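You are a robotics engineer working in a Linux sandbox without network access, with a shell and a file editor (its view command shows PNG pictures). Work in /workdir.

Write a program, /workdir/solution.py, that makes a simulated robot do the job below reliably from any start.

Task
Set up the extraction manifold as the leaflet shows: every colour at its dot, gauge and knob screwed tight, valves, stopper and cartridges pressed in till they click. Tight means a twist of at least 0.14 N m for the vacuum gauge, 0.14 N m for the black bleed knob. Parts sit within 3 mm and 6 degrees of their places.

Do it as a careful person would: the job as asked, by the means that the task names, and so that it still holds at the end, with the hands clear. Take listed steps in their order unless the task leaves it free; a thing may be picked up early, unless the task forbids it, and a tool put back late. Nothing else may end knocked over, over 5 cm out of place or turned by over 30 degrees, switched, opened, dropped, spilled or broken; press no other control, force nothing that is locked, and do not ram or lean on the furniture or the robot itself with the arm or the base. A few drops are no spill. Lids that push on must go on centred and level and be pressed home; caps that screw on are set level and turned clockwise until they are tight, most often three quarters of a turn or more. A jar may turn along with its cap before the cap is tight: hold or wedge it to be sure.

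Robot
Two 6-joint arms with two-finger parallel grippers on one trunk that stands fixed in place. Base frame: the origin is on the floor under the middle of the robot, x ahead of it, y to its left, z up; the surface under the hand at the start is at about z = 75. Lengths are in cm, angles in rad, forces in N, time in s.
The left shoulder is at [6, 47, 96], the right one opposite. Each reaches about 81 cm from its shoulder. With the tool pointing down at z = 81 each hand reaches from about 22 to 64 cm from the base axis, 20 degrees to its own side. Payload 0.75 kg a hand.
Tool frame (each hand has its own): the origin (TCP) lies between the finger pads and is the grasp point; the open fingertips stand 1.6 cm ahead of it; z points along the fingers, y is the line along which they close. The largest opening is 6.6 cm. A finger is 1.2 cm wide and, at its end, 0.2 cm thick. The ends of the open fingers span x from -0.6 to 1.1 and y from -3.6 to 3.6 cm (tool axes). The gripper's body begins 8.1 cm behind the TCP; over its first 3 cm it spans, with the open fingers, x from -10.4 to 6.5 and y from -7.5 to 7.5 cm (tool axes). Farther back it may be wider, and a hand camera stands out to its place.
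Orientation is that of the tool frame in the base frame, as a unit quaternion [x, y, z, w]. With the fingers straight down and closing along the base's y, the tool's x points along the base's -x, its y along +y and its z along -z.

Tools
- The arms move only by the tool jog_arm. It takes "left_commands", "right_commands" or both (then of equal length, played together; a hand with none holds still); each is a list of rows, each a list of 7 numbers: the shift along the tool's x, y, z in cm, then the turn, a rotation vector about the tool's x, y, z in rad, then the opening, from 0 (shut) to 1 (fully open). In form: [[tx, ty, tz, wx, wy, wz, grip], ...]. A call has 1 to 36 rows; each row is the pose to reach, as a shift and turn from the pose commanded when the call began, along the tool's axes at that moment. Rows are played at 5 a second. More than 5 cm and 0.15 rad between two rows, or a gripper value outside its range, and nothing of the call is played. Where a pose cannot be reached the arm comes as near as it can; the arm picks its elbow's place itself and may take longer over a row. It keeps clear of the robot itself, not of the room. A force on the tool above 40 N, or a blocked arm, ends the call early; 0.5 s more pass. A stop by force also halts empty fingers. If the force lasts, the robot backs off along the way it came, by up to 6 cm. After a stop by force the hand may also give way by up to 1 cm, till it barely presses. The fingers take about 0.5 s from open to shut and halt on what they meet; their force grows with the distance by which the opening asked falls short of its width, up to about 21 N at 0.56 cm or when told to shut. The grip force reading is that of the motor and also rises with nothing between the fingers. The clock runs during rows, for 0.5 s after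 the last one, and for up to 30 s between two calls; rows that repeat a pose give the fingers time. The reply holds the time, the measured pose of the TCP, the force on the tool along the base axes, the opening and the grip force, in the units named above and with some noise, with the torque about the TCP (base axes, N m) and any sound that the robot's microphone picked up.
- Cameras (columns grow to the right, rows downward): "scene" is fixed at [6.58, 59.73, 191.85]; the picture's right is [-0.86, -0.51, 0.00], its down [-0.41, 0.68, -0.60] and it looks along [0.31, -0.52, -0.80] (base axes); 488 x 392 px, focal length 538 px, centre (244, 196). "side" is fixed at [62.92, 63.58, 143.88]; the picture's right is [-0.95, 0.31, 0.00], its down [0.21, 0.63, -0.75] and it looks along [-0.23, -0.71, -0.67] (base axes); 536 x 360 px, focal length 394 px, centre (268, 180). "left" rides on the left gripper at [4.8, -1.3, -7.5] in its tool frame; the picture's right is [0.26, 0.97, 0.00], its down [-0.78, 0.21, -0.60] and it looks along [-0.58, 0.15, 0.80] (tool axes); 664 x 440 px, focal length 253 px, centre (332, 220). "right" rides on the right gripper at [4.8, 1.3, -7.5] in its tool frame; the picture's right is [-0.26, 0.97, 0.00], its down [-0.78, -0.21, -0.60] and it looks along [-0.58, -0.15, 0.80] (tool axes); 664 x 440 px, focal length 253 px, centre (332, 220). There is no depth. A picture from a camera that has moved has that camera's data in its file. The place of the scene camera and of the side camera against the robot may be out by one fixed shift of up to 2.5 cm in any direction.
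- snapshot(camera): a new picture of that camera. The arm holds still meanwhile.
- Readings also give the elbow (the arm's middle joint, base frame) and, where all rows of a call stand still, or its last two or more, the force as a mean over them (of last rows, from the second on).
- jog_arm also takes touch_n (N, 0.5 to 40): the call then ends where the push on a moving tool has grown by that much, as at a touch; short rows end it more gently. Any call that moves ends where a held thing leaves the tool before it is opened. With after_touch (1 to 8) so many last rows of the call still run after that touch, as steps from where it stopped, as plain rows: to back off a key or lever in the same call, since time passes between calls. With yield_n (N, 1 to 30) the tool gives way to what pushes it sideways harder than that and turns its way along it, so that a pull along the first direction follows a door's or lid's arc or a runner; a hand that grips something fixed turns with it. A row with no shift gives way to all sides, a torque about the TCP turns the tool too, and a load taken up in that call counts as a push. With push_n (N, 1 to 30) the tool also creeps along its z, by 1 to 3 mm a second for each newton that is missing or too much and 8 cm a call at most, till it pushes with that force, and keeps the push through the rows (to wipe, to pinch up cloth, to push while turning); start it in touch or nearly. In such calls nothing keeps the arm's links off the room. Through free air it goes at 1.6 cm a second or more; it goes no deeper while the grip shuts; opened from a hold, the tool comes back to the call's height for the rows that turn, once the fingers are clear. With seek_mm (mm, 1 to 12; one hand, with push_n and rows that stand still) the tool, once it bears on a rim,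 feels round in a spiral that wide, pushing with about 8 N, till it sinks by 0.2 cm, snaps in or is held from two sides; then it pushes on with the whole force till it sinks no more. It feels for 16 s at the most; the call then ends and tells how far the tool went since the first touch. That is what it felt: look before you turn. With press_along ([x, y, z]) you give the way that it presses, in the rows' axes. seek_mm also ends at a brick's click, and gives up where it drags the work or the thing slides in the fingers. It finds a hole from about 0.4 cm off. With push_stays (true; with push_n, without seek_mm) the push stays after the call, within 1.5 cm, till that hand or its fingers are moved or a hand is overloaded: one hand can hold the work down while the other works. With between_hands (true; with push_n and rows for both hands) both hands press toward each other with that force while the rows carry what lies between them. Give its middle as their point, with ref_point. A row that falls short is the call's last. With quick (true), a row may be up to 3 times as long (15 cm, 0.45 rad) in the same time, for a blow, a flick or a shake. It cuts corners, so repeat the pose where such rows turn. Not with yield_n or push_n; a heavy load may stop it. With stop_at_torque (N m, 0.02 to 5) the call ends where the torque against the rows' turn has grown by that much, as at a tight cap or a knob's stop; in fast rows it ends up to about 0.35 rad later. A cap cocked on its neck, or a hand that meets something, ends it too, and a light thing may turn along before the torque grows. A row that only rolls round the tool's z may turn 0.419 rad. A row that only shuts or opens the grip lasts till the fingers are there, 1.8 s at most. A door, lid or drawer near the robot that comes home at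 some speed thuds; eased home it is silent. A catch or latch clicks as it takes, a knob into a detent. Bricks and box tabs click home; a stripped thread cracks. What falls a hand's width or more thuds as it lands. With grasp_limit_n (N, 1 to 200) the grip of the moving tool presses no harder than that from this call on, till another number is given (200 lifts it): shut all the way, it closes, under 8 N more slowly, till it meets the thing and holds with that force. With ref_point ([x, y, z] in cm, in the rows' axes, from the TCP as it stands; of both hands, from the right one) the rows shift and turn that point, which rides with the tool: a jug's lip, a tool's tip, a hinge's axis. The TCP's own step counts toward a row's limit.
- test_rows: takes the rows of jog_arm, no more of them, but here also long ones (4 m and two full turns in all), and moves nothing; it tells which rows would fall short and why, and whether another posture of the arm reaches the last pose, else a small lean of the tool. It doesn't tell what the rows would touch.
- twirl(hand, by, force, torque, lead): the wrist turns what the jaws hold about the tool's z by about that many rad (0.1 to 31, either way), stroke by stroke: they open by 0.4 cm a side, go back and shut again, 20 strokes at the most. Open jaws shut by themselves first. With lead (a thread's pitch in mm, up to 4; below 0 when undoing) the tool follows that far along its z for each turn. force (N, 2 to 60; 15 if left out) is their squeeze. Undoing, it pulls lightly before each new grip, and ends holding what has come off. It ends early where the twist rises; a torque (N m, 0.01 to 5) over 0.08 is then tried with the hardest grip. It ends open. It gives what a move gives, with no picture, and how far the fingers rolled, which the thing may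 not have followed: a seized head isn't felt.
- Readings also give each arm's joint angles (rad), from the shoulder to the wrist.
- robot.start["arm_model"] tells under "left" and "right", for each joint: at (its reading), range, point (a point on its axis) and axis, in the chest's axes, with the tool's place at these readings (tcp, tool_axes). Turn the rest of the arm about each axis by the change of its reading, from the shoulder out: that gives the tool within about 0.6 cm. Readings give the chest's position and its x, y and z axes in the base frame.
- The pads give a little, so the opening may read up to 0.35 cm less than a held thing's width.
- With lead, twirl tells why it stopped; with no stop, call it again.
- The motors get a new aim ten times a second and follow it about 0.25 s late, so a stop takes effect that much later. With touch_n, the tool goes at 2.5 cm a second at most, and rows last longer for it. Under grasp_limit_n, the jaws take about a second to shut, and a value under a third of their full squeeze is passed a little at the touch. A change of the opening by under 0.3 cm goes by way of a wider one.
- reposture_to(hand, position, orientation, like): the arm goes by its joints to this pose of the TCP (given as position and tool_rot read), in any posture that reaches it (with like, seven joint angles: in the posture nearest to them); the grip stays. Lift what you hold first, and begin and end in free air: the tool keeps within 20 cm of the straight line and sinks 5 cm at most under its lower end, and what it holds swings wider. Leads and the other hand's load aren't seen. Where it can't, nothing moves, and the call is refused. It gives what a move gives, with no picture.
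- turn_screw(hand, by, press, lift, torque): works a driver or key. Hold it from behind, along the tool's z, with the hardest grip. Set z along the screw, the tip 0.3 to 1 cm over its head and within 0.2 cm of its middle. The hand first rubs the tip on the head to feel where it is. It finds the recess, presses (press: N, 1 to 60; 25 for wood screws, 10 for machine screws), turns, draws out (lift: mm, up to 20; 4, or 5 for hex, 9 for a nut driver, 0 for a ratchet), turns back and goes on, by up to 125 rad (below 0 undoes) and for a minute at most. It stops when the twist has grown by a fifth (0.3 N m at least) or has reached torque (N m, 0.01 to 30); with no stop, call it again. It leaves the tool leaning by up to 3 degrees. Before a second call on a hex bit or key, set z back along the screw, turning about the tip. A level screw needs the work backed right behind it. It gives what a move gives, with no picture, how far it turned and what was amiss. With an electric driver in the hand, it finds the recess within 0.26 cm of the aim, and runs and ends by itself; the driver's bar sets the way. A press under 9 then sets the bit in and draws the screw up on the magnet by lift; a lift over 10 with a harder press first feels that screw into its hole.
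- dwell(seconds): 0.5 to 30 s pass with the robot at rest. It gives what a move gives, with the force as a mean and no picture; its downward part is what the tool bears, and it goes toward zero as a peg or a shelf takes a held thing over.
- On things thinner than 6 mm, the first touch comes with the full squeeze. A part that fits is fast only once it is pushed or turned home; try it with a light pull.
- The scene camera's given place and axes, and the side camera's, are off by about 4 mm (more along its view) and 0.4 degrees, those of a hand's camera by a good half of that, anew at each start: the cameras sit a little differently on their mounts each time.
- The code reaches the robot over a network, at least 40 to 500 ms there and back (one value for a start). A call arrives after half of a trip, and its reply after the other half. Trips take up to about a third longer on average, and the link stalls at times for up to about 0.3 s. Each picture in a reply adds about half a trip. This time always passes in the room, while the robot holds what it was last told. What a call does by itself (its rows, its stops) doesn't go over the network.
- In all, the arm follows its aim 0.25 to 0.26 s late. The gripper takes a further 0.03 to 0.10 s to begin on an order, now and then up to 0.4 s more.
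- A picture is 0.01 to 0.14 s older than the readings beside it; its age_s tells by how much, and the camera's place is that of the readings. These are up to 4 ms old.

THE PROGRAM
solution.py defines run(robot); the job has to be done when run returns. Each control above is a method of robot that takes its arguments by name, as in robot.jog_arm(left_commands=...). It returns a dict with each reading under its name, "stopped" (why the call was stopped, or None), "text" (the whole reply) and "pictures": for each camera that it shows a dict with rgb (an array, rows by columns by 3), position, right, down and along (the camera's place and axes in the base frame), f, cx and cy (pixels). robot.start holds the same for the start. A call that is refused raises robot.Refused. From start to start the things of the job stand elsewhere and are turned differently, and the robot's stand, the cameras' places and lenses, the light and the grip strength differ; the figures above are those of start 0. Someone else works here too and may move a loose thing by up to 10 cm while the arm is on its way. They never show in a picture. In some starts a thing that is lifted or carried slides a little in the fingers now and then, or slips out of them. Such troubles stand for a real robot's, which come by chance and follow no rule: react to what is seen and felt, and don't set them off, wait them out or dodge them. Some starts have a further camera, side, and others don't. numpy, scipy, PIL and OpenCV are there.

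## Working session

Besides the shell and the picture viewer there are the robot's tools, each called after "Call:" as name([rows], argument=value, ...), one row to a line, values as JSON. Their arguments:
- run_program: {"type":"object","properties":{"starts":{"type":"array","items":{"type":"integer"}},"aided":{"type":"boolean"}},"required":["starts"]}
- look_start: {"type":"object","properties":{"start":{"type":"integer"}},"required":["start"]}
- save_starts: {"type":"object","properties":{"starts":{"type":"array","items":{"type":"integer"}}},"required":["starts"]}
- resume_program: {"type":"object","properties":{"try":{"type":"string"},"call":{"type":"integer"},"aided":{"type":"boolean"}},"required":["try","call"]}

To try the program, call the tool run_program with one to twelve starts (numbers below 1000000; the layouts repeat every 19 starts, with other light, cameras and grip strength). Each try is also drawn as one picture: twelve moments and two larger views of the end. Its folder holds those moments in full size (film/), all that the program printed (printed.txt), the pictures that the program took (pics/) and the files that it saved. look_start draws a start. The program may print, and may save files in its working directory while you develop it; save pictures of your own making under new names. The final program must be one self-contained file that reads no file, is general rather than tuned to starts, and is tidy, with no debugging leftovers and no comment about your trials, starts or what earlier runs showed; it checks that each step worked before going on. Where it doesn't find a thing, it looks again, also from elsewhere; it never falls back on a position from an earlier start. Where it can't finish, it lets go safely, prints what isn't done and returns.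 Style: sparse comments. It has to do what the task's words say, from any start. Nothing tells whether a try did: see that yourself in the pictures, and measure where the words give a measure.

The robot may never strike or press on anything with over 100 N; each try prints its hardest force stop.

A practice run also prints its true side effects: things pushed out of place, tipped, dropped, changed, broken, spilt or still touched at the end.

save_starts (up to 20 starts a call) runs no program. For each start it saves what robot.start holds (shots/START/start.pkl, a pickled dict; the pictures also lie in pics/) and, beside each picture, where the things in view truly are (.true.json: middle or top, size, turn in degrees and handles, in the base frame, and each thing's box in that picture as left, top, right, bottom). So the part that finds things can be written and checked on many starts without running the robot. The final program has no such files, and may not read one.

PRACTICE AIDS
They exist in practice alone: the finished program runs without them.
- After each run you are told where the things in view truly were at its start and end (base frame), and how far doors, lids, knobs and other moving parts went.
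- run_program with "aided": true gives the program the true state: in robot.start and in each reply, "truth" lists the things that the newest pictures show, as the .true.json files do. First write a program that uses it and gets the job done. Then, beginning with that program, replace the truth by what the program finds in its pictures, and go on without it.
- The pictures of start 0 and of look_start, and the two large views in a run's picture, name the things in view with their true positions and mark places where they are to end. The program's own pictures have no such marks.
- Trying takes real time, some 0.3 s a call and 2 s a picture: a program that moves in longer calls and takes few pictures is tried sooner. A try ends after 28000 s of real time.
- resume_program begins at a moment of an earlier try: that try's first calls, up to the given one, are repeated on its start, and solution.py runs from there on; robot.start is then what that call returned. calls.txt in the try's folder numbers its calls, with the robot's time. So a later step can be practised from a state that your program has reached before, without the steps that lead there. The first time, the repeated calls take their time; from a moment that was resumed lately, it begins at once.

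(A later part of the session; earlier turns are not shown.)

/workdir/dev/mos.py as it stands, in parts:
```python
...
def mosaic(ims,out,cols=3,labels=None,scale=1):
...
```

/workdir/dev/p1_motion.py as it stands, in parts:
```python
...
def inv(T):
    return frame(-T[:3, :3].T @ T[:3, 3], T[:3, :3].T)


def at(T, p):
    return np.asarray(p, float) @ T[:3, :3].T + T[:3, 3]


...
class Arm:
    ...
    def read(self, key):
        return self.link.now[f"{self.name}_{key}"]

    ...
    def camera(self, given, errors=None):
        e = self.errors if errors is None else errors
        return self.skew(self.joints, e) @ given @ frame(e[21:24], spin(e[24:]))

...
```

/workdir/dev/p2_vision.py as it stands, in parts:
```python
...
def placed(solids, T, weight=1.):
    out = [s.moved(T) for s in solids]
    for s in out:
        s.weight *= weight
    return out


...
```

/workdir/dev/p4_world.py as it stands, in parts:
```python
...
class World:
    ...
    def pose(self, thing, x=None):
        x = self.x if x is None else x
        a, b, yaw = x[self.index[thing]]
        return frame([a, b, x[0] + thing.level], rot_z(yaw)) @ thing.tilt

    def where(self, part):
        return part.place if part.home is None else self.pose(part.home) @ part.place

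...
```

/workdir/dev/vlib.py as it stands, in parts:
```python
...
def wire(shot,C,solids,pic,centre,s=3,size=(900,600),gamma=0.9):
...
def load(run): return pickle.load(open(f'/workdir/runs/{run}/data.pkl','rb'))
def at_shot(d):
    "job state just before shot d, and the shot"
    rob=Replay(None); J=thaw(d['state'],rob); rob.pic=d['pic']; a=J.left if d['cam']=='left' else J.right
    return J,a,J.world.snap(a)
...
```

```bash
cd /workdir/dev; cat p2_vision.py p5_room.py; sed -n 465,495p p6_job.py
```

```text
# ---------------------------------------------------------------- solid models

class Solid:
    """A box (half sizes) or an upright cylinder (radius, radius, half height) in its own frame."""

    def __init__(self, round_, T, half, colour, weight=1., opaque=True):
        self.round, self.T, self.half = round_, T, np.array(half, float)
        self.colour, self.weight, self.opaque = np.array(colour, float), weight, opaque
        self.mark = False

    def moved(self, T):
        out = copy.copy(self)
        out.T = T @ self.T
        return out

    def telling(self):
        """Flags a solid by which its thing is told from others, and one end from the other."""
        self.mark = True
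        return self

    def edges(self, eye, f):
        """Points and tangents along its edges and outline, some four pixels apart."""
        e, (a, _, c) = at(inv(self.T), eye), self.half
        pitch = 4 * max(np.linalg.norm(e), 5.) / f
        points, tangents = [], []

        def line(p, axis, half):
            n = int(np.clip(2 * half / pitch, 1, 36))
            t = np.eye(3)[axis]
            points.append(p + np.outer((np.arange(n) + 0.5) / n * 2 - 1, t) * half)
            tangents.append(np.tile(t, (n, 1)))

        if self.round:
            n = int(np.clip(2 * np.pi * a / pitch, 10, 40))
            ring = np.arange(n) * 2 * np.pi / n
            out = np.c_[np.cos(ring), np.sin(ring), np.zeros(n)]
            for s in (1, -1) if c > 0.02 else (1,):
                seen = (s * e[2] > c) | (out @ e > a)
                points.append((out * a + [0, 0, s * c])[seen])
                tangents.append(np.cross(UP, out)[seen])
            if c > 0.1 and np.hypot(*e[:2]) > a * 1.05:
                for s in (1, -1):
                    line(a * flat(heading(e) + s * np.arccos(a / np.hypot(*e[:2]))), 2, c)
        else:
            for axis in range(3):
                i, j = (axis + 1) % 3, (axis + 2) % 3
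                for si in (1, -1):
                    for sj in (1, -1):
                        if si * e[i] > self.half[i] or sj * e[j] > self.half[j]:
                            p = np.zeros(3)
                            p[i], p[j] = si * self.half[i], sj * self.half[j]
                            line(p, axis, self.half[axis])
        if not points:
            return np.zeros((0, 3)), np.zeros((0, 3))
        return at(self.T, np.vstack(points)), np.vstack(tangents) @ self.T[:3, :3].T

    def hit(self, eye, rays):
        """Distance along each ray to the solid (inf for a miss) and how far the face there looks up."""
        e, d = at(inv(self.T), eye), rays @ self.T[:3, :3]
        d = np.where(np.abs(d) < 1e-9, 1e-9, d)
        near = -e / d - self.half / np.abs(d)
        far = -e / d + self.half / np.abs(d)
        if self.round:
            a, b = (d[:, :2] ** 2).sum(1), d[:, :2] @ e[:2]
            square = b * b - a * (e[:2] @ e[:2] - self.half[0] ** 2)
            root = np.sqrt(np.maximum(square, 0))
            near[:, 0] = near[:, 1] = np.where(square > 0, (-b - root) / a, np.inf)
            far[:, 0] = far[:, 1] = (-b + root) / a
        t, face = near.max(1), near.argmax(1)
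        return np.where((t < far.min(1)) & (t > 0), t, np.inf), np.abs(self.T[2, face])


def box(x, y, z, colour, weight=1., opaque=True):
    x, y, z = (np.array((-v, v) if np.isscalar(v) else v, float) for v in (x, y, z))
    return Solid(False, frame([x.mean(), y.mean(), z.mean()]), np.abs(np.diff([x, y, z])[:, 0]) / 2,
                 colour, weight, opaque)


def drum(x, y, z, radius, colour, weight=1., opaque=True):
    return Solid(True, frame([x, y, np.mean(z)]), [radius, radius, (z[1] - z[0]) / 2], colour, weight, opaque)


def spot(x, y, z, radius, colour, weight=1.):
    return drum(x, y, (z - 0.01, z + 0.01), radius, colour, weight)


def rod(a, b, radius, colour, weight=1.):
    a, b = np.array(a, float), np.array(b, float)
    z = unit(b - a)
    return Solid(True, frame((a + b) / 2, np.c_[np.cross(UP, z), UP, z]),
                 [radius, radius, np.linalg.norm(b - a) / 2], colour, weight)


def placed(solids, T, weight=1.):
    out = [s.moved(T) for s in solids]
    for s in out:
        s.weight *= weight
    return out


def trace(solids, eye, rays):
    """Distance, index and expected colour of what each ray meets."""
    depth, which = np.full(len(rays), np.inf), np.full(len(rays), -1)
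    colour = np.tile(np.array(BENCH, float), (len(rays), 1))
    clear = []
    for k, s in enumerate(solids):
        to = s.T[:3, 3] - eye
        maybe = np.flatnonzero(to @ to - (rays @ to) ** 2 < s.half @ s.half)
        if not len(maybe):
            continue
        t, up = s.hit(eye, rays[maybe])
        if not s.opaque:
            clear.append((s, maybe, t))
            continue
        front = t < depth[maybe]
        i = maybe[front]
        depth[i], which[i], colour[i] = t[front], k, np.outer(0.78 + 0.22 * up[front], s.colour)
    for s, maybe, t in clear:
        colour[maybe[t < depth[maybe]]] *= s.colour
    return depth, which, colour


# ---------------------------------------------------------------- pictures

def ramp(value, nought, one):
    return np.clip((value - nought) / (one - nought), 0, 1)


class Shot:
    """A picture with its colours scaled to the bench, its camera, and the pixels that fingers leave free."""

    def __init__(self, picture):
        rgb = np.asarray(picture["rgb"], np.float32)
        self.f, self.centre = picture["f"], np.array([picture["cx"], picture["cy"]]) - 0.5
        u, _, vt = np.linalg.svd(np.c_[picture["right"], picture["down"], picture["along"]])
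        self.T = frame(picture["position"], u @ vt)
        coarse = cv2.resize(rgb, None, fx=0.125, fy=0.125, interpolation=cv2.INTER_AREA).reshape(-1, 3)
        light = coarse.mean(1)
        pale = (light >= np.percentile(light, 55)) & (np.ptp(coarse, axis=1) < 0.35 * light)
        white = np.median(coarse[pale] if pale.sum() > 20 else coarse, axis=0)
        self.rgb = cv2.GaussianBlur(rgb / white * np.array(BENCH, np.float32), (0, 0), 0.7)
        self.free = np.ones(rgb.shape[:2], np.uint8)
        self.maps = {}

    def hide_fingers(self, camera_in_tool, opening):
        for side in (1, -1):
            for piece in FINGER:
                uv = self.pixels(camera_in_tool, (piece + [0, opening / 2, 0]) * [1, side, 1])
                cv2.fillConvexPoly(self.free, cv2.convexHull(np.clip(uv, -3000, 3000).astype(np.int32)), 0)
        self.free = cv2.erode(self.free, np.ones((9, 9), np.uint8))

    def likeness(self, kind):
        """From -1 to 1, how much each pixel looks like a kind of surface."""
        if kind not in self.maps:
            rgb = cv2.GaussianBlur(self.rgb, (0, 0), 2.5) if kind == "glass" else self.rgb
            light, tint = rgb.mean(2), (rgb[..., 1] - rgb[..., 0]) / (rgb[..., 1] + rgb[..., 0] + 0.02)
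            if kind == "colour":
                like = np.max([self.likeness(c) for c in COLOURS], 0) / 2 + 0.5
            elif kind == "black":
                like = ramp(rgb.max(2), 0.45, 0.33)
            elif kind == "pale":
                like = ramp(rgb.min(2), 0.3, 0.42)
            elif kind == "glass":
                like = ramp(tint, 0.015, 0.035) * ramp(light, 0.25, 0.35)
            else:
                hue, want = rgb / (light[..., None] + 0.03), np.divide(PAINT[kind], np.mean(PAINT[kind]) + 0.03)
                hue, want = hue - hue.mean(2, keepdims=True), want - want.mean()
                along = hue @ unit(want)
                purity, strength = along / (np.linalg.norm(hue, axis=2) + 1e-6), along / np.linalg.norm(want)
                like = ramp(purity, 0.85, 0.94) * ramp(strength, 0.2, 0.45)
            self.maps[kind] = (2 * like - 1).astype(np.float32)
        return self.maps[kind]

    def pixels(self, C, points):
        p = at(inv(C), points)
        return p[..., :2] / np.maximum(p[..., 2:], 0.5) * self.f + self.centre

    def rays(self, C, uv):
        uv = np.atleast_2d(uv)
        return unit(np.c_[(uv - self.centre) / self.f, np.ones(len(uv))]) @ C[:3, :3].T

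    def sees(self, uv, margin=3):
        h, w = self.free.shape
        u, v = np.round(uv).astype(int).T
        inside = (u >= margin) & (v >= margin) & (u < w - margin) & (v < h - margin)
        return inside & (self.free[np.clip(v, 0, h - 1), np.clip(u, 0, w - 1)] > 0)

    def sample(self, uv, image=None):
        uv = np.asarray(uv, np.float32)
        flat_uv = uv.reshape(-1, 2)
        n = len(flat_uv)
        grid = np.resize(flat_uv, (-(-max(n, 1) // 512), 512, 2))
        image = self.rgb if image is None else image
        out = cv2.remap(image, grid, None, cv2.INTER_LINEAR, borderMode=cv2.BORDER_REPLICATE)
        return out.reshape(-1, *image.shape[2:])[:n].reshape(*uv.shape[:-1], *image.shape[2:])


class Outline:
    """The edges of solids that a camera at C should see, with the colour step expected across each."""

    def __init__(self, shot, C, solids, least=0.12):
        eye, parts = C[:3, 3], []
        for k, s in enumerate(solids):
            if s.weight > 0:
                p, t = s.edges(eye, shot.f)
                parts.append(np.c_[p, t, np.full(len(p), k)])
        rows = np.vstack(parts)
        rows = rows[((rows[:, :3] - eye) @ C[:3, 2] > 2) & shot.sees(shot.pixels(C, rows[:, :3]))]
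        points, owner = rows[:, :3], rows[:, 6].astype(int)
        uv = shot.pixels(C, points)
        along = shot.pixels(C, points + 0.01 * rows[:, 3:6]) - uv
        normal = unit(along[:, ::-1] * [1, -1] + 1e-12)
        reach = np.linalg.norm(points - eye, axis=1)
        offsets = np.array([-1.8, -0.35, 0.35, 1.8])
        depth, which, colour = trace(solids, eye, shot.rays(C, (uv + offsets[:, None, None] * normal).reshape(-1, 2)))
        depth, which, colour = depth.reshape(4, -1), which.reshape(4, -1), colour.reshape(4, -1, 3)
        step = colour[2] - colour[1]
        size = np.linalg.norm(step, axis=1)
        clean = np.linalg.norm(colour[0] - colour[1], axis=1) + np.linalg.norm(colour[3] - colour[2], axis=1)
        clear = np.array([not s.opaque for s in solids])[owner]
        keep = (size > least) & (clean < 0.5 * size) & (depth[1:3].min(0) > reach - 0.12 - 0.004 * reach) & \
            ((which[1:3] == owner).any(0) | clear)
        self.points, self.normal, self.owner = points[keep], normal[keep], owner[keep]
        self.step, self.size = unit(step[keep]), size[keep]
        self.weight = np.array([s.weight for s in solids])[self.owner] * np.minimum(1, self.size / 0.4)

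    def measure(self, shot, uv, window):
        """Offset along each normal to the matching edge in the picture, and how clear that edge is."""
        s = np.arange(-window - 1, window + 1.01, 0.5)
        line = uv[:, None] + s[:, None] * self.normal[:, None]
        side = self.normal[:, None, ::-1] * [1, -1]
        profile = (shot.sample(line) + shot.sample(line + side) + shot.sample(line - side)) / 3
        rise = profile[:, 2:] - profile[:, :-2]
        s = s[1:-1]
        slope = (rise * self.step[:, None]).sum(2)
        match = slope * np.clip(slope / (np.linalg.norm(rise, axis=2) + 1e-6), 0, 1) ** 2 / self.size[:, None]
        peak = (slope[:, 1:-1] >= slope[:, :-2]) & (slope[:, 1:-1] > slope[:, 2:])
        merit = np.minimum(match[:, 1:-1], 0.22) * peak * np.exp(-0.5 * (s[1:-1] / (0.8 * window)) ** 2)
        k, i = merit.argmax(1) + 1, np.arange(len(uv))
        a, b, c = slope[i, k - 1], slope[i, k], slope[i, k + 1]
        offset = s[k] + 0.25 * np.clip((a - c) / np.minimum(a - 2 * b + c, -1e-6), -1, 1)
        found = uv + offset[:, None] * self.normal
        clarity = np.clip((match[i, k] - 0.03) / 0.1, 0, 1) * (merit.max(1) > 0) * shot.sees(found)
        return offset, clarity

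    def best_mix(self, shot, uv, modes, widest):
        """How much of each mode, a motion in the picture by one sigma, makes the outline fit best."""
        pick = np.argsort(-self.weight * (0.5 + np.arange(len(uv)) * 0.618 % 1))[:180]
        size = np.sqrt((modes ** 2).sum(1).mean(0)) + 1e-6
        span = np.minimum(2.5 * size, widest)
        stride = 1.2
        while np.prod(2 * np.round(span / stride) + 1) > 9000:
            stride *= 1.15
        steps = [np.arange(-n, n + 1) * stride / s for n, s in zip(np.round(span / stride), size)]
        mixes = np.stack(np.meshgrid(*steps), -1).reshape(-1, len(size))
        mixes = mixes[((mixes * size / np.maximum(span, stride)) ** 2).sum(1) < 1.3]
        soft = cv2.GaussianBlur(shot.rgb, (0, 0), 0.55 * stride)
        spots = uv[pick] + np.einsum("nik,mk->mni", modes[pick], mixes)
        across = (0.5 * stride + 0.6) * self.normal[pick]
        rise = shot.sample(spots + across, soft) - shot.sample(spots - across, soft)
        slope = (rise * self.step[pick]).sum(2)
        match = slope * (slope / (np.linalg.norm(rise, axis=2) + 1e-6)) ** 2 / self.size[pick]
        score = np.clip(match, -0.1, 0.3) @ self.weight[pick]
        return mixes[np.argmax(score * (1 - 0.024 * (mixes ** 2).sum(1)))]


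class Fit:
    """Moves a body, within a covariance about the pivot, until its edges lie on those of the picture."""

    def __init__(self, shot, C, body, T, covariance, pivot, others=(), widest=30):
        prior, x = np.linalg.inv(covariance + 1e-10 * np.eye(6)), np.zeros(6)
        others = placed(others, np.eye(4), 0.)
        self.T, self.share, self.count, self.expected = T, 0., 0., 0.

        def outline():
            line = Outline(shot, C, placed(body, nudged(T, x, pivot)) + others)
            local = at(inv(nudged(T, x, pivot)), line.points)
            uv = [shot.pixels(C, at(nudged(T, x + dx, pivot), local)) for dx in np.r_[np.eye(6) * 1e-4, np.zeros((1, 6))]]
            return line, uv[6], np.stack([(p - uv[6]) * 1e4 for p in uv[:6]], -1)

        line, uv, J = outline()
        if len(uv) < 12:
            return
        root = np.linalg.cholesky(covariance + 1e-10 * np.eye(6))
        root = root @ np.linalg.svd((J @ root).reshape(-1, 6), full_matrices=False)[2][:4].T
        x = root @ line.best_mix(shot, uv, J @ root, widest)
        for window in (4, 3, 2, 1.5):
            line, uv, J = outline()
            if len(uv) < 12:
                return
            offset, clarity = line.measure(shot, uv, window)
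            J = (J * line.normal[:, :, None]).sum(1)
            left = offset
            for scale in (window, window / 2, max(window / 4, 0.5), max(window / 5, 0.45)):
                w = line.weight * clarity / (1 + (left / scale) ** 2) ** 2 / 0.9 ** 2
                self.information = J.T @ (J * w[:, None])
                dx = np.linalg.solve(self.information + prior, J.T @ (w * offset) - prior @ x)
                left = offset - J @ dx
            x = x + dx
        self.left, self.clarity = left, clarity  #D
        self.outline, self.good = line, (np.abs(left) < 0.9) * clarity
        self.T, self.pull = nudged(T, x, pivot), (self.information + prior) @ x
        self.x = x  #D
        self.count, self.expected = float(self.good @ line.weight), float(line.weight.sum())
        self.share = self.count / self.expected


# ---------------------------------------------------------------- room to move

PLATFORM, BACK, WRIST_REACH = 17.5, 72.5, 58.4


def shell(solids):
    """Points spread through the solids' boxes."""
    grids = [np.meshgrid(*[np.linspace(-h, h, int(h / 1.1) + 2) for h in s.half]) for s in solids]
    return np.vstack([at(s.T, np.stack(g, -1).reshape(-1, 3)) for s, g in zip(solids, grids)])


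def hand_points(opening):
    """Points on the outside of the fingers and the underside of the gripper, in the tool frame."""
    points = [[x, y, -8.1] for x in np.linspace(-10.4, 6.5, 7) for y in np.linspace(-7.5, 7.5, 6)]
    for t in (0, 0.15, 0.3, 0.5, 0.75, 1):
        points += [[x, side * (opening / 2 + y), 1.7 - 7.7 * t] for side in (1, -1) for y in (0.9 * t, 0.2 + 2.9 * t)
                   for x in np.linspace(-0.2 - 2.9 * t, 0.8 + 1.6 * t, 3)]
    return np.array(points)


class Ground:
    """A map of how high things stand, each grown sideways by a margin."""
    CELL, CORNER = 0.2, np.array([0., -70.])

    def __init__(self, world, margin, *without):
        self.top = np.full((450, 700), world.bench, np.float32)
        self.top[:int(PLATFORM / self.CELL)] += 8.5
        self.top[int(BACK / self.CELL):] += 6
        ring = np.array([flat(a)[:2] for a in np.arange(12) * np.pi / 6])
        blocks = []
        for s in world.scenery(*without, *(arm.load for arm in world.arms), blocks=True):
            outline = ring if s.round else np.array([[1, 1], [1, -1], [-1, -1], [-1, 1]])
            blocks.append(at(s.T, np.array([[*p, z] for p in outline for z in (1, -1)]) * s.half))
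        for points in sorted(blocks, key=lambda p: p[:, 2].max()):
            cells = ((points[:, None, :2] + margin * ring).reshape(-1, 2) - self.CORNER) / self.CELL
            hull = cv2.convexHull(np.round(cells[:, ::-1] * 16).astype(np.int32))
            cv2.fillConvexPoly(self.top, hull, float(points[:, 2].max()), shift=4)

    def depth(self, points):
        """How far each point lies under the top of what stands there."""
        cells = np.round((points[..., :2] - self.CORNER) / self.CELL).astype(int)
        return self.top[np.clip(cells[..., 0], 0, 449), np.clip(cells[..., 1], 0, 699)] - points[..., 2]


def carried(states, points, level):
    """Points of a level thing at each of the states (x, y, yaw)."""
    c, s = np.cos(states[..., 2:]), np.sin(states[..., 2:])
    x, y, z = np.asarray(points, float).T
    return np.stack([states[..., :1] + c * x - s * y, states[..., 1:2] + s * x + c * y, level + z + 0 * c], -1)


class Grip:
    """A way to take hold of a thing. `motion` is free, slide, or the point about which it then swings."""

    def __init__(self, arm, point, facing, lean, width, opening, motion="free"):
        self.arm, self.facing, self.lean, self.motion = arm, facing, lean, motion
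        self.T, self.width, self.opening = pinch(np.array(point, float), facing, lean), width, opening
        self.points = at(self.T, hand_points(opening))

    def strain(self, states, level):
        """By how many cm the arm falls short at each state, and how awkward it is there."""
        wrist = carried(states, [at(self.T, [0, 0, -HAND])], level)[..., 0, :] - self.arm.shoulder
        roll = np.abs(wrap(states[..., 2] + self.facing - np.arctan2(wrist[..., 1], wrist[..., 0])))
        far = np.linalg.norm(wrist, axis=-1)
        most_roll = 1.1 if self.lean else 2.7
        short = np.maximum(far - WRIST_REACH, 0) + np.maximum(24 - far, 0) + 10 * np.maximum(roll - most_roll, 0)
        return short, roll + 6 * self.lean + np.maximum(far - WRIST_REACH + 2, 0)

    def ways(self, state, wish, rng, n=48):
        """Ways along which the thing might be dragged, as states."""
        t = np.linspace(0, 1, 13)[:, None]
        if self.motion not in ("free", "slide"):
            square = wrap(2 * (wish[2] - state[2])) / 2
            turn = np.r_[square, square - np.sign(square) * np.pi, rng.uniform(-1.3, 1.3, 10)][:, None, None] * t
            pivot = carried(state, [self.motion], 0)[0]
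            around = np.concatenate([np.broadcast_to(pivot[:2], (*turn.shape[:2], 2)), state[2] + turn], -1)
            return np.concatenate([carried(around, [np.negative(self.motion)], 0)[..., 0, :2], state[2] + turn], -1)
        step = np.c_[rng.normal(0, 1, (n, 2)) * rng.uniform(2, 14, (n, 1)), rng.normal(0, 0.3, n) * (rng.random(n) < 0.6)]
        step[:6] = np.outer(rng.uniform(-14, 14, 6), flat(state[2]))
        step[6:24, :2] = (wish[:2] - state[:2]) * rng.uniform(0.1, 1, (18, 1)) + 0.3 * step[6:24, :2]
        step[6, :2] = wish[:2] - state[:2]
        return state + step[:, None] * [1, 1, self.motion == "free"] * t


def plan_drag(world, thing, grips, wish, shortfall, seed):
    """The first grip of a cheap series of drags that brings the shortfall to nought, and its way."""
    hard, soft = Ground(world, 0.15, thing), Ground(world, 1.6, thing)
    body = shell(thing.blocks)
    body = body[np.argsort(body[:, 2], kind="stable")] + [0, 0, 0.2]
    body = body[np.unique(np.round(body[:, :2] / 1.2), axis=0, return_index=True)[1]]
    rng, level = np.random.default_rng(seed), world.bench + thing.level

    def rubbing(states, points):
        points = carried(states, points, level)
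        return 10 * np.sqrt((hard.depth(points) > 0).sum(-1)) + np.sqrt((soft.depth(points) > 0).sum(-1))

    def effort(grip, states):
        short, awkward = grip.strain(states, level)
        return np.where(short > 0, 1e3, awkward + rubbing(states, grip.points))

    beam, best = [(0., 0., world.x[world.index[thing]], [])], None
    for _ in range(5):
        grown = []
        for _, cost, state, legs in beam:
            last = legs[-1][0] if legs else None
            usable = [g for g in grips if g.strain(state, level)[0] == 0]
            usable.sort(key=lambda g: effort(g, state) - 100 * (g is last))
            for grip in usable[:3 if legs and len(usable) > 30 else 12]:
                ways = grip.ways(state, wish, rng)
                step, rub = np.abs(ways[:, -1] - state), rubbing(ways, body)
                length = np.hypot(step[:, 0], step[:, 1]) + 10 * step[:, 2]
                costs = cost + (2 if grip is last else 12) + effort(grip, ways).max(1) * (0.5 if grip is last else 1) + \
                    length * (0.15 + 0.1 * rub.mean(1)) + np.maximum(rub.max(1) - rub[:, 0], 0) + rub[:, -1]
                if grip.motion == "slide":
                    arm_of_pull = np.sin(np.arctan2(*(ways[:, -1] - state)[:, 1::-1].T) - state[2] - heading(grip.T[:2, 3]))
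                    costs += np.minimum(length, 5) * np.maximum(np.abs(arm_of_pull) * np.hypot(*grip.T[:2, 3]) - 1.8, 0)
                short = shortfall(ways[:, -1])
                ranks = costs + 2.5 * short + 10 * (short > 0)
                for k in np.argsort(ranks)[:4]:
                    node = (ranks[k], costs[k], ways[k, -1], legs + [(grip, ways[k])])
                    if short[k] > 0:
                        grown.append(node)
                    elif best is None or node[0] < best[0]:
                        best = node
        spots = {}
        for node in sorted(grown, key=lambda node: node[0]):
            if node[1] < (best[0] - 5 if best else 500):
                spots.setdefault(tuple(np.round(node[2] / [4, 4, 0.4])), node)
        beam = list(spots.values())[:24]
    if best is None or best[0] > 500:
        raise Trouble(f"there is no way to drag the {thing.name}")
    grip, way = best[3][0][0], []
    plan_drag.best = best  #D
    for other, states in best[3]:
        if other is not grip:
            break
        way += list(states[1:])
    return grip, way
        note('stroke', part.place[2, 3] - stud[2], nudge(T, arm.pose, p))  #D
        if np.linalg.norm(arm.pose[:2, 3] - T[:2, 3]) > 1.5:
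            self.travel(arm, shifted(T, 3 * UP))
        if np.abs(nudge(T, arm.pose, p) * [1, 1, 0.6, 5, 5, 0]).max() > 0.15:
            self.go(arm, shifted(T, 0.6 * UP), T, step=0.5)

    def screw(self, name):
        world, arm, chamber = self.world, self.left, self.world.chamber
        part, stud = world.parts[name], np.array([PORTS[name], 0, STUD_TOP])
        self.recover(part, chamber, stud - THREADS[name][0] * UP)
        if part.home is not chamber:
            self.move_chamber(SCREW_PLACE)
            self.start_thread(arm, part, stud)
        else:
            p = at(world.where(part), [0, 0, part.grasp + 4])
            self.travel(arm, pinch(p, arm.bearing(p) + 2.6, 0, 0))
        for _ in range(12):
            self.regrip(arm, part, stud)
            arm.jaws(0, limit=40 / part.width)
            if arm.roll(2.6, 0.25, stop_at_torque=0.08) and self.tighten(arm):
                break
            self.let_go(arm, part.width + 1.5)
        else:
            raise Trouble(f"the {name} does not get tight")
        self.let_go(arm, part.width + 1.1)
        self.rise(arm, 5)
        self.inspect(arm, part)
        note('screwed', part.place[2, 3] - stud[2])  #D
        part.place = frame([*stud[:2], part.place[2, 3]])
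        if part.place[2, 3] > stud[2] - THREADS[name][1] + 0.2:
            raise Trouble(f"the {name} binds before it is home")
```

```bash
cd /workdir/dev; cat mos.py vlib.py dbg.py mk.sh mkfinal.sh t28.py lg.py ed.py e8.py; ls ../runs/038_start154 | head -40
```

```text
import pickle,sys,numpy as np
from PIL import Image,ImageDraw
def mosaic(ims,out,cols=3,labels=None,scale=1):
    w=max(i.shape[1] for i in ims); h=max(i.shape[0] for i in ims)
    w=int(w*scale);h=int(h*scale)
    M=Image.new('RGB',(w*cols,h*((len(ims)+cols-1)//cols)))
    for j,i in enumerate(ims):
        im=Image.fromarray(np.ascontiguousarray(i))
        if scale!=1: im=im.resize((int(im.width*scale),int(im.height*scale)),Image.LANCZOS)
        if labels: ImageDraw.Draw(im).text((3,3),str(labels[j]),fill=(255,0,0))
        M.paste(im,(w*(j%cols),h*(j//cols)))
    M.save(out)
if __name__=='__main__':
    D=pickle.load(open(sys.argv[1],'rb'))['shots']; idx=eval(sys.argv[2])
    mosaic([D[i]['pic']['rgb'] for i in idx],'/workdir/tmp/m.png',int(sys.argv[3]) if len(sys.argv)>3 else 3,[f"{i} {D[i]['tag']}" for i in idx],float(sys.argv[4]) if len(sys.argv)>4 else 1)
import os
for f in ('p1_motion.py','p2_vision.py','p3_models.py','p4_world.py','p5_room.py','p6_job.py','dbg.py'): exec(compile(open('/workdir/dev/'+f).read(),f,'exec'))
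import pickle,json
from mos import mosaic
np.set_printoptions(linewidth=200,suppress=True,precision=2)
def darkmask(shot,pic):
    g=cv2.GaussianBlur(pic['rgb'].astype(np.float32),(0,0),1)
    return g
def overlay(shot,C,solids,pic,s=3,crop=None,fit=None):
    im=cv2.resize(pic['rgb'],None,fx=s,fy=s,interpolation=cv2.INTER_CUBIC)
    im=(255*(im/255.)**0.75).astype(np.uint8)
    o=fit.outline if fit is not None else Outline(shot,C,solids,0.02)
    uv=shot.pixels(C,o.points)
    for k,p in enumerate((uv+0.5)*s-0.5):
        col=(0,255,0) if fit is None or fit.good[k]>0.5 else (255,0,0)
        cv2.circle(im,(int(round(p[0])),int(round(p[1]))),1,col,-1)
    if crop:
        c=((uv.min(0)+uv.max(0))/2*s).astype(int) if len(uv) else np.array([0,0])
        x=int(np.clip(c[0]-crop[0]//2,0,im.shape[1]-crop[0]));y=int(np.clip(c[1]-crop[1]//2,0,im.shape[0]-crop[1]))
        im=im[y:y+crop[1],x:x+crop[0]]
    return im

class Replay:
    def __init__(s,start): s.start=start
    def snapshot(s,camera): return {'pictures':{camera:s.pic}}
def setup(k):
    rob=Replay(pickle.load(open(f'/workdir/shots/{k%19}/start.pkl','rb'))); L=Link(rob); arms=[Arm(L,'left'),Arm(L,'right')]
    return rob,L,{a.name:a for a in arms},World(L,arms)
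def wire(shot,C,solids,pic,centre,s=3,size=(900,600),gamma=0.9):
    im=cv2.resize(pic['rgb'],None,fx=s,fy=s,interpolation=cv2.INTER_CUBIC); im=(255*(im/255.)**gamma).astype(np.uint8)
    for x in solids:
        p,_=x.edges(C[:3,3],shot.f*0.8)
        for u in (shot.pixels(C,p[(p-C[:3,3])@C[:3,2]>1])+0.5)*s-0.5:
            if abs(u).max()<1e4: cv2.circle(im,(int(round(u[0])),int(round(u[1]))),1,(255,0,0),-1)
    c=(shot.pixels(C,np.array(centre))*s).astype(int)
    x=int(np.clip(c[0]-size[0]//2,0,im.shape[1]-size[0]));y=int(np.clip(c[1]-size[1]//2,0,im.shape[0]-size[1]))
    return im[y:y+size[1],x:x+size[0]]
Link.call=_call
Link.picture=lambda s,c: s.robot.pic
def load(run): return pickle.load(open(f'/workdir/runs/{run}/data.pkl','rb'))
def at_shot(d):
    "job state just before shot d, and the shot"
    rob=Replay(None); J=thaw(d['state'],rob); rob.pic=d['pic']; a=J.left if d['cam']=='left' else J.right
    return J,a,J.world.snap(a)
def fake(k):
    "job with true layout k"
    from lay import layout
    rob=Replay(pickle.load(open(f'/workdir/shots/{k%19}/start.pkl','rb'))); J=Job(rob); W=J.world; o=layout(k%19); f=o['off']
    tr={'chamber':o['chamber']-np.r_[0.4*flat(o['chamber'][2])[:2],0],'rack':o.get('rack'),'lid':o.get('lid'),'tube holder':[57,28.5+f,0],'valve holder':[57.5,-33+f,0],'cartridge holder':[57.5,-40.5+f,0],'stand':[49.5,20.5+f,0]}
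    for th in W.things: W.put(th,frame([*tr[th.name][:2],75],rot_z(tr[th.name][2])),.1,.01)
    for th,kind,cols in ((W.tubes,'tube','ybprg'),(W.valves,'valve','grspyb'),(W.cartridges,'cartridge','pgybr')):
        for x,c in zip(th.slots,cols):
            p=Part('stopper') if c=='s' else Part(kind,[n for n in COLOURS if n[0]==c][0]); p.rest(th,frame([x,0,th.seat])); W.parts[p.name]=p
    for n,x in (('knob',-3.2),('gauge',3.5)): p=Part(n); p.rest(W.stand,frame([x,0,.5])); W.parts[n]=p
    return J
def note(*a): pass


import pickle, time, io, re, os, traceback
np.set_printoptions(linewidth=200,suppress=True,precision=2)
LOG=[]; SHOTS=[]; TRUTH={}; BASE=[0]
def note(*a):
    with open('notes.txt','a') as f: print(f'{BASE[0]+len(LOG)}/{len(SHOTS)}',*[round(float(x),2) if isinstance(x,(float,np.floating)) else x for x in a],file=f)
_call=Link.call
def _truth(r):
    t=r.get('truth')
    if t:
        for x in (t if isinstance(t,list) else t.get('things',[])): TRUTH[x['name']]=x
def extra(r):
    return ' | '.join(l for l in r['text'].split('\n') if l.strip() and not re.match(r'(left|right)_(position|tool_rot|force|mean force|ft_torque|opening|grip_force|joint angles|elbow)|chest|clock|truth|stops so far|(left|right) joints allow',l))
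def call(self,name,**o):
    r=_call(self,name,**o); _truth(r)
    LOG.append(dict(name=name,o=o,r={k:v for k,v in r.items() if k!='pictures'}))
    e=extra(r)
    if not re.fullmatch(QUIET,e): note('>>',name,e[:500])
    return r
QUIET=r''
Link.call=call
JOB=[]
def picture(self,camera,tag=''):
    r=self.listen(self.robot.snapshot(camera=camera)); _truth(r); p=r['pictures'][camera]
    LOG.append(dict(name='snapshot',o=camera,r={}))
    SHOTS.append(dict(cam=camera,tag=tag,n=BASE[0]+len(LOG),pic=p,r={k:v for k,v in self.now.items() if k!='pictures'},truth=r.get('truth'),state=freeze(JOB[0]) if JOB else None))
    return p
Link.picture=picture
def save(): pickle.dump(dict(log=LOG,shots=SHOTS),open('data.pkl','wb'))
def freeze(job):
    class P(pickle.Pickler):
        def persistent_id(s,o):
            if isinstance(o,type) and globals().get(o.__name__) is o: return o.__name__
            if o is job.link.robot: return 'ROBOT'
            if isinstance(o,Shot): return 'NONE'
    job.link.now={k:v for k,v in job.link.now.items() if k!='pictures'}
    f=io.BytesIO(); P(f,2).dump(job); return f.getvalue()
def thaw(data,robot):
    class U(pickle.Unpickler):
        def persistent_load(s,n): return robot if n=='ROBOT' else None if n=='NONE' else globals()[n]
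    job=U(io.BytesIO(data)).load(); W=job.world
    for p in W.parts.values():
        q=Part(p.kind,p.colour); p.__dict__.update({k:v for k,v in q.__dict__.items() if k not in ('home','place') and (k in ('body','blocks','length','width','grasp') or k not in p.__dict__)})
    job.link.clicks=getattr(job.link,'clicks',0); job.done=getattr(job,'done',[])
    for t in W.things: t.astray=getattr(t,'astray',False); t.doubtful=getattr(t,'doubtful',False); t.tilt=getattr(t,'tilt',np.eye(4))
    for a in job.arms: a.unsure=getattr(a,'unsure',True)
    for t,m in ((W.tubes,3.3),(W.valves,1.55),(W.cartridges,3.1)): t.mouth=m
    for t,q in ((W.chamber,make_chamber()),(W.rack,make_rack()),(W.lid,make_lid()),(W.stand,make_stand())):
        t.__dict__.update({k:v for k,v in q.__dict__.items() if k not in ('level','known','parts','astray','tilt','doubtful')})
    return job
def checkpoint(job,tag):
    n=BASE[0]+len(LOG); open(f'ck{n}.pkl','wb').write(freeze(job)); note(f'== checkpoint {n} {tag} t={job.link.now["clock"]}')
def begin(robot):
    if RESUME: 
        import base64,zlib
        job=thaw(zlib.decompress(base64.b64decode(RESUME[1])),robot); BASE[0]=RESUME[0]
    else: job=Job(robot); job.done=[]
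    JOB[:]=[job]; return job
RESUME=None
def guarded(fn):
    def run(robot):
        try: fn(begin(robot))
        except Exception:
            note(traceback.format_exc()); print(traceback.format_exc()[-300:])
        finally: save()
    return run
def whole(J,skip=0,stop=99):
    import itertools
    for k,(title,*step) in enumerate(itertools.chain([('finding the things',J.survey)],J.steps())):
        if k>=stop: break
        if k<skip or title in J.done or re.sub(r'screwing the (\w+) on',r'screwing on the \1',title) in J.done: continue
        note('##',k,title)
        ok=J.attempt(title,*step); J.done.append(title); checkpoint(J,title)
        if not ok:
            print('NOT DONE',title)
            if k<1: break
    J.withdraw()
#!/bin/bash
# mk.sh experiment.py [run_dir call]
cd /workdir/dev
cat p1_motion.py p2_vision.py p3_models.py p4_world.py p5_room.py p6_job.py dbg.py $1 > ../solution.py
if [ -n "$2" ]; then python - $2 $3 >> ../solution.py <<'P'
import sys,base64,zlib
print('RESUME=(%s,%r)'%(sys.argv[2],base64.b64encode(zlib.compress(open(f'../runs/{sys.argv[1]}/ck{sys.argv[2]}.pkl','rb').read())).decode()))
P
fi
python -m py_compile ../solution.py && echo built
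#!/bin/bash
cd /workdir/dev
cat p1_motion.py p2_vision.py p3_models.py p4_world.py p5_room.py p6_job.py p7_run.py | grep -v '#D$' > ../solution.py
python -m py_compile ../solution.py && python -m pyflakes ../solution.py 2>/dev/null; grep -nE "note\(|checkpoint|TRUTH" ../solution.py; wc -l ../solution.py
from vlib import *
import sys,glob
out=[]
for d in sorted(glob.glob('/workdir/runs/02[89]*')):
    run=d.split('/')[-1]; D=load(run)['shots']; prev=None
    for i,s in enumerate(D):
        if s['cam']!='right' or i<100: continue
        J=thaw(s['state'],Replay(None)); a=J.right
        cur=(a.load.name,a.hold,a.read('opening'),i) if a.load is not None and getattr(a.load,'kind','')=='cartridge' else None
        if prev and not cur:
            top=at(prev[1],[0,0,6.64]); out.append((prev[2],run[-3:],prev[0],top,prev[1][:2,2],prev[3]))
        prev=cur
out.sort(key=lambda x:x[0])
for o in out[:3]+out[len(out)//2:len(out)//2+2]+out[-22:]: print(*o)
import pickle,sys,numpy as np
np.set_printoptions(linewidth=200,suppress=True,precision=2)
run,arm,a,b=sys.argv[1],sys.argv[2],int(sys.argv[3]),int(sys.argv[4]); base=int(sys.argv[5]) if len(sys.argv)>5 else 0
L=pickle.load(open(f'../runs/{run}/data.pkl','rb'))['log']
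for k in range(a,b+1):
    l=L[k-1-base]; r=l['r']
    if l['name']=='snapshot': print(k,'snap'); continue
    rows=l['o'].get(arm+'_commands',[[0]*7])
    print(k,r['clock'],len(rows),np.array(rows[-1]),np.array(r[arm+'_position']),'F',np.array(r[arm+'_force']),'op',r[arm+'_opening'],r[arm+'_grip_force'],(r['stopped'] or '')[:50])
def sub(f,a,b,n=1):
    s=open(f).read(); assert s.count(a)>=1,(f,a); assert n==0 or s.count(a)==n,(f,a,s.count(a)); open(f,'w').write(s.replace(a,b))
def between(f,a,b,new):
    s=open(f).read(); i=s.index(a); j=s.index(b,i); open(f,'w').write(s[:i]+new+s[j:])


@guarded
def run(J):
    whole(J)
calls.txt
ck111.pkl
ck115.pkl
ck1481.pkl
ck2232.pkl
ck247.pkl
ck2952.pkl
ck333.pkl
ck379.pkl
ck388.pkl
ck395.pkl
ck418.pkl
ck440.pkl
ck462.pkl
ck484.pkl
ck506.pkl
ck540.pkl
ck561.pkl
ck585.pkl
ck611.pkl
ck634.pkl
ck657.pkl
ck681.pkl
ck704.pkl
ck729.pkl
ck752.pkl
ck775.pkl
data.pkl
film
film.png
notes.txt
pics
printed.txt
solution.py
```

```bash
cd /workdir/dev; awk -F'[/ ]' '$1>=752 && $1<=830' ../runs/038_start154/notes.txt | cut -c1-260; python lg.py 038_start154 right 786 800; python mos.py ../runs/038_start154/data.pkl "[202,203,204,205]" 2 1
```

```text
752/193 look right ['lid+'] [26.58 -1.84 -1.65]
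752/193 locate yellow cartridge 0.89 49 [-4.81  0.01  5.17] [-0.01 -0.01]
752/193 inspect [-0.04 -0.02 -0.03]
752/193 == checkpoint 752 pressing the yellow cartridge in t=1058.8
752/193 ## 19 pressing the green cartridge in
752/193 pick green cartridge 0.0 0.0 -0.08 1.15
755/194 look right ['car+'] [ 57.51 -50.64   3.14]
755/194 locate green cartridge 0.9 46 [3.74 0.01 0.4 ] [ 0.01 -0.01]
757/195 look right ['car+'] [ 57.52 -50.64   3.14]
757/195 locate green cartridge 0.92 61 [3.73 0.03 0.41] [ 0.01 -0.01]
758/195 at [-0.16 -0.06 -0.01]
759/195 close 1.58 1.44 33.2
761/196 look right []
761/196 in hand 0 0.51 35 [ 0.04 -0.01 -0.   -0.    0.   -0.  ]
763/196 resync [ 0.04 -0.    0.22 -0.   -0.    0.  ]
765/197 look right ['lid+'] [26.58 -1.85 -1.65]
765/197 in hand 0 0.75 48 [ 0.1   0.07 -0.01  0.   -0.02 -0.  ]
767/198 look right ['lid+'] [26.59 -1.83 -1.65]
767/198 in hand 0 0.75 47 [ 0.02 -0.01 -0.04  0.   -0.01  0.  ]
768/198 miss [ 0.08 -0.01  0.19] [ 0. -0.  0.]
769/198 entered [ 0.06  0.09 -0.07]
770/198 >> jog_arm heard: snap
771/198 clicked [ 0.03  0.04 -0.68]
775/199 look right ['lid+'] [26.58 -1.77 -1.65]
775/199 locate green cartridge 0.89 46 [-1.64  0.02  5.2 ] [-0.01 -0.  ]
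775/199 inspect [-0.07  0.01  0.  ]
775/199 == checkpoint 775 pressing the green cartridge in t=1086.7
775/199 ## 20 pressing the blue cartridge in
775/199 pick blue cartridge 0.0 0.0 -0.07 1.13
778/200 look right ['car+'] [ 57.52 -50.64   3.14]
778/200 locate blue cartridge 1.0 52 [-3.87  0.01  0.41] [ 0.02 -0.  ]
780/201 look right ['car+'] [ 57.52 -50.64   3.14]
780/201 locate blue cartridge 0.84 56 [-3.85  0.02  0.43] [ 0.01 -0.01]
781/201 at [ 0.01  0.08 -0.14]
782/201 close 1.58 1.4 33.4
784/202 look right []
784/202 in hand 0 0.54 35 [-0.05 -0.01 -0.05 -0.    0.02  0.  ]
786/202 resync [ 0.35 -0.04  0.68 -0.   -0.01  0.  ]
788/203 look right ['lid+'] [26.6  -1.83 -1.65]
788/203 in hand 0 0.75 50 [ 0.03  0.05  0.01 -0.01 -0.    0.  ]
790/204 look right ['lid+'] [26.62 -1.84 -1.66]
790/204 in hand 0 0.76 50 [-0.01 -0.01 -0.   -0.01  0.    0.  ]
791/204 miss [0.04 0.04 0.55] [ 0. -0.  0.]
792/204 entered [ 0.1   0.07 -0.11]
793/204 >> jog_arm heard: snap
794/204 clicked [ 0.03  0.04 -0.6 ]
798/205 look right ['lid-']
798/205 locate blue cartridge 0.35 22 [1.6 0.  5.2] [0. 0.]
799/205 >> jog_arm heard: thud, thud
800/206 look right ['lid-', 'rac-', 'cha-']
802/207 look right ['lid-', 'rac-', 'cha-']
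804/208 look right ['lid-', 'rac-', 'cha-']
806/209 look right ['lid-', 'rac-', 'cha-']
808/210 look right ['lid-', 'rac-', 'cha-']
810/211 look right ['lid-', 'rac-', 'cha+'] [26.53 -1.67 -1.64]
812/212 look right ['lid-']
812/212 locate blue cartridge 0.16 8 [1.6 0.  5.2] [0. 0.]
814/213 look right ['lid-', 'rac-', 'cha-']
816/214 look right ['lid-', 'rac-', 'cha-']
818/215 look right ['lid-', 'rac-', 'cha-']
820/216 look right ['lid-', 'rac-', 'cha-']
822/217 look right ['lid-', 'rac-', 'cha-']
824/218 look right ['lid-', 'rac-', 'cha+'] [26.5  -1.68 -1.64]
826/219 look right ['lid-']
826/219 locate blue cartridge 0.09 3 [1.6 0.  5.2] [0. 0.]
826/219 TROUBLE pressing the blue cartridge in the blue cartridge is not in its place 
828/220 look right ['cha-']
828/220 seat lid 0.11 21 [0.71 0.1  0.76 0.14] [-0.56  0.16]
830/221 look right ['cha-']
830/221 seat lid 0.12 23 [0.06 0.07 0.69 0.69] [ 0.9  -0.59]
786 1100.1 1 [0 0 0 0 0 0 0] [ 61.99 -50.48  86.23] F [-8.1 -0.3 -4.9] op 1.4 32.7 
787 1105.9 26 [ 38.34  43.8  -19.03  -0.11  -0.01  -1.18   0.  ] [ 26.53  -2.93 100.58] F [ 8.3 16.7  4.6] op 1.4 33.2 
788 snap
789 1107.8 5 [ 0.04 -0.17  4.51  0.01  0.04 -0.01  0.  ] [26.79 -2.74 97.79] F [2.6 3.8 5.2] op 1.4 33.0 
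790 snap
791 1109.1 2 [ 0.07 -0.08  1.03  0.01  0.   -0.    0.  ] [26.86 -2.92 96.91] F [1.6 3.4 3.9] op 1.4 33.2 
792 1110.5 4 [ 0.04  0.2   0.96  0.    0.   -0.01  0.  ] [26.9  -2.88 96.25] F [ 3.4  6.5 11. ] op 1.4 32.7 
793 1111.7 3 [ 0.2   0.11  0.84 -0.    0.02  0.    0.  ] [26.84 -2.9  95.79] F [ 2.8  3.7 11.9] op 1.4 33.3 
794 1112.4 1 [-0.27 -0.08 -1.31  0.   -0.03  0.    0.  ] [26.84 -2.9  95.77] F [-4.6 -8.2 -3.3] op 1.4 33.1 
795 1113.2 1 [0. 0. 0. 0. 0. 0. 0.] [26.83 -2.9  95.77] F [-4.2 -8.3 -2.5] op 1.4 32.6 
796 1114.2 1 [0.   0.   0.   0.   0.   0.   0.41] [26.81 -2.92 95.76] F [-3.9 -9.5 -1.6] op 2.72 0.0 
797 1115.6 3 [-0.13 -0.25 -5.82 -0.   -0.03  0.01  0.41] [26.79 -2.86 99.38] F [ 4.1 10.8 -4. ] op 2.72 0.0 
798 snap
799 1118.2 7 [  9.99  -0.27 -10.52  -0.01  -0.19   0.     0.41] [ 22.3 -11.9 111. ] F [ 4.8 10.6  6.9] op 2.72 0.0 
800 snap
```

View /workdir/tmp/m.png

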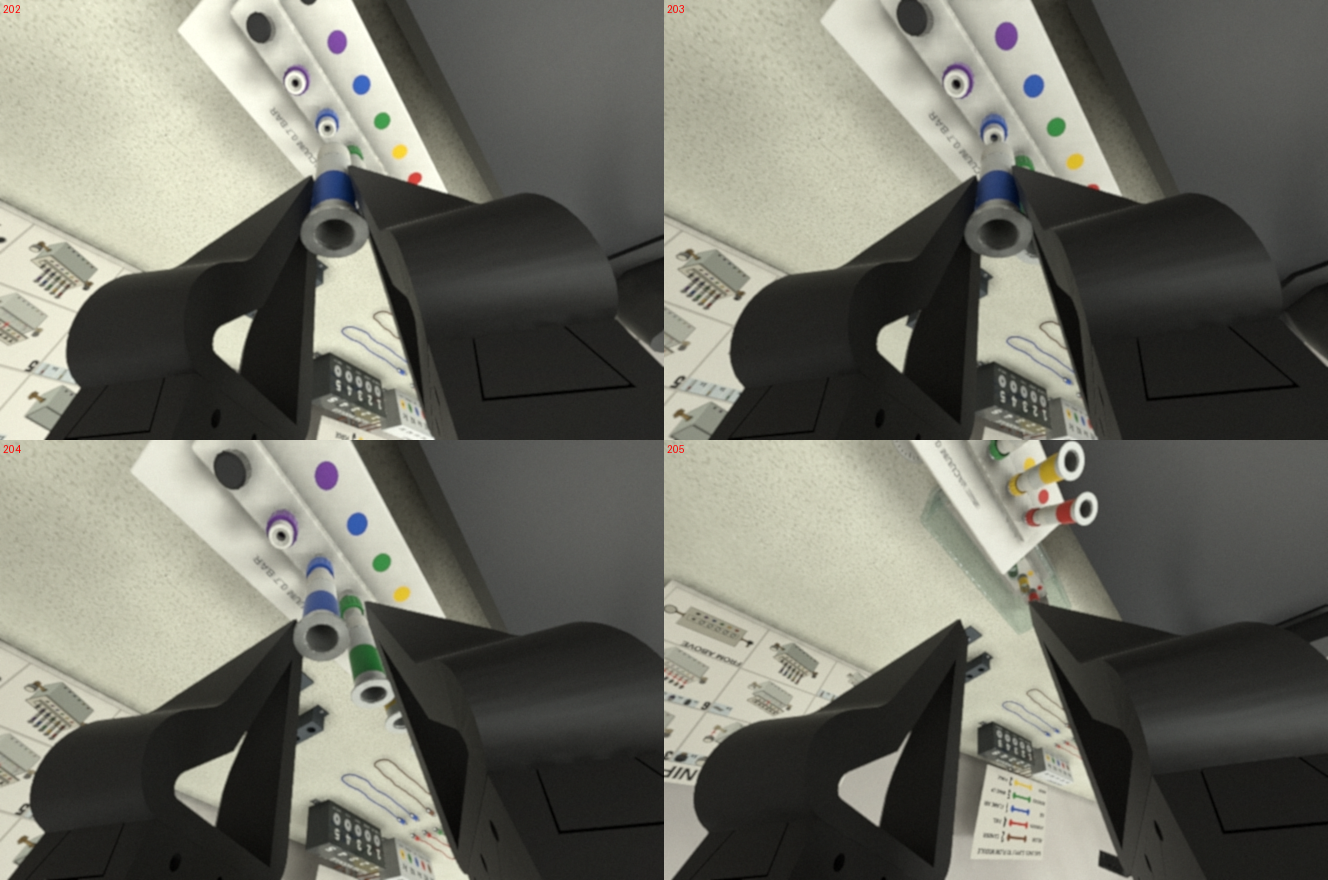

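```bash
cd /workdir/dev; cat > t35.py <<'E'
from vlib import *
D=load('038_start154')['shots']
ims=[]
for i in (192,198,204):
    J,a,shot=at_shot(D[i]); W=J.world
    C=a.camera(shot.T)
    p=[q for q in W.lid.parts if q.kind=='cartridge'][-1]
    print(i,p.name,'flange in tool',at(inv(a.pose)@W.where(p),[0,0,6.64]),a.read('opening'))
    ims.append(wire(shot,C,placed(W.lid.solids,W.pose(W.lid)),D[i]['pic'],at(W.where(p),[0,0,4]),3,(640,900)))
mosaic(ims,'/workdir/tmp/m.png',3)
E
python t35.py; ls ../runs/038_start154/film
```

```text
192 yellow cartridge flange in tool [ 0.46 -0.06  2.57] 2.64
198 green cartridge flange in tool [0.2  0.03 2.6 ] 2.64
204 blue cartridge flange in tool [ 0.29 -0.03  2.23] 2.72
00_0s.png
01_104s.png
02_228s.png
03_538s.png
04_911s.png
05_1256s.png
06_1912s.png
07_2483s.png
08_3054s.png
09_3753s.png
10_4384s.png
11_5332s.png
```

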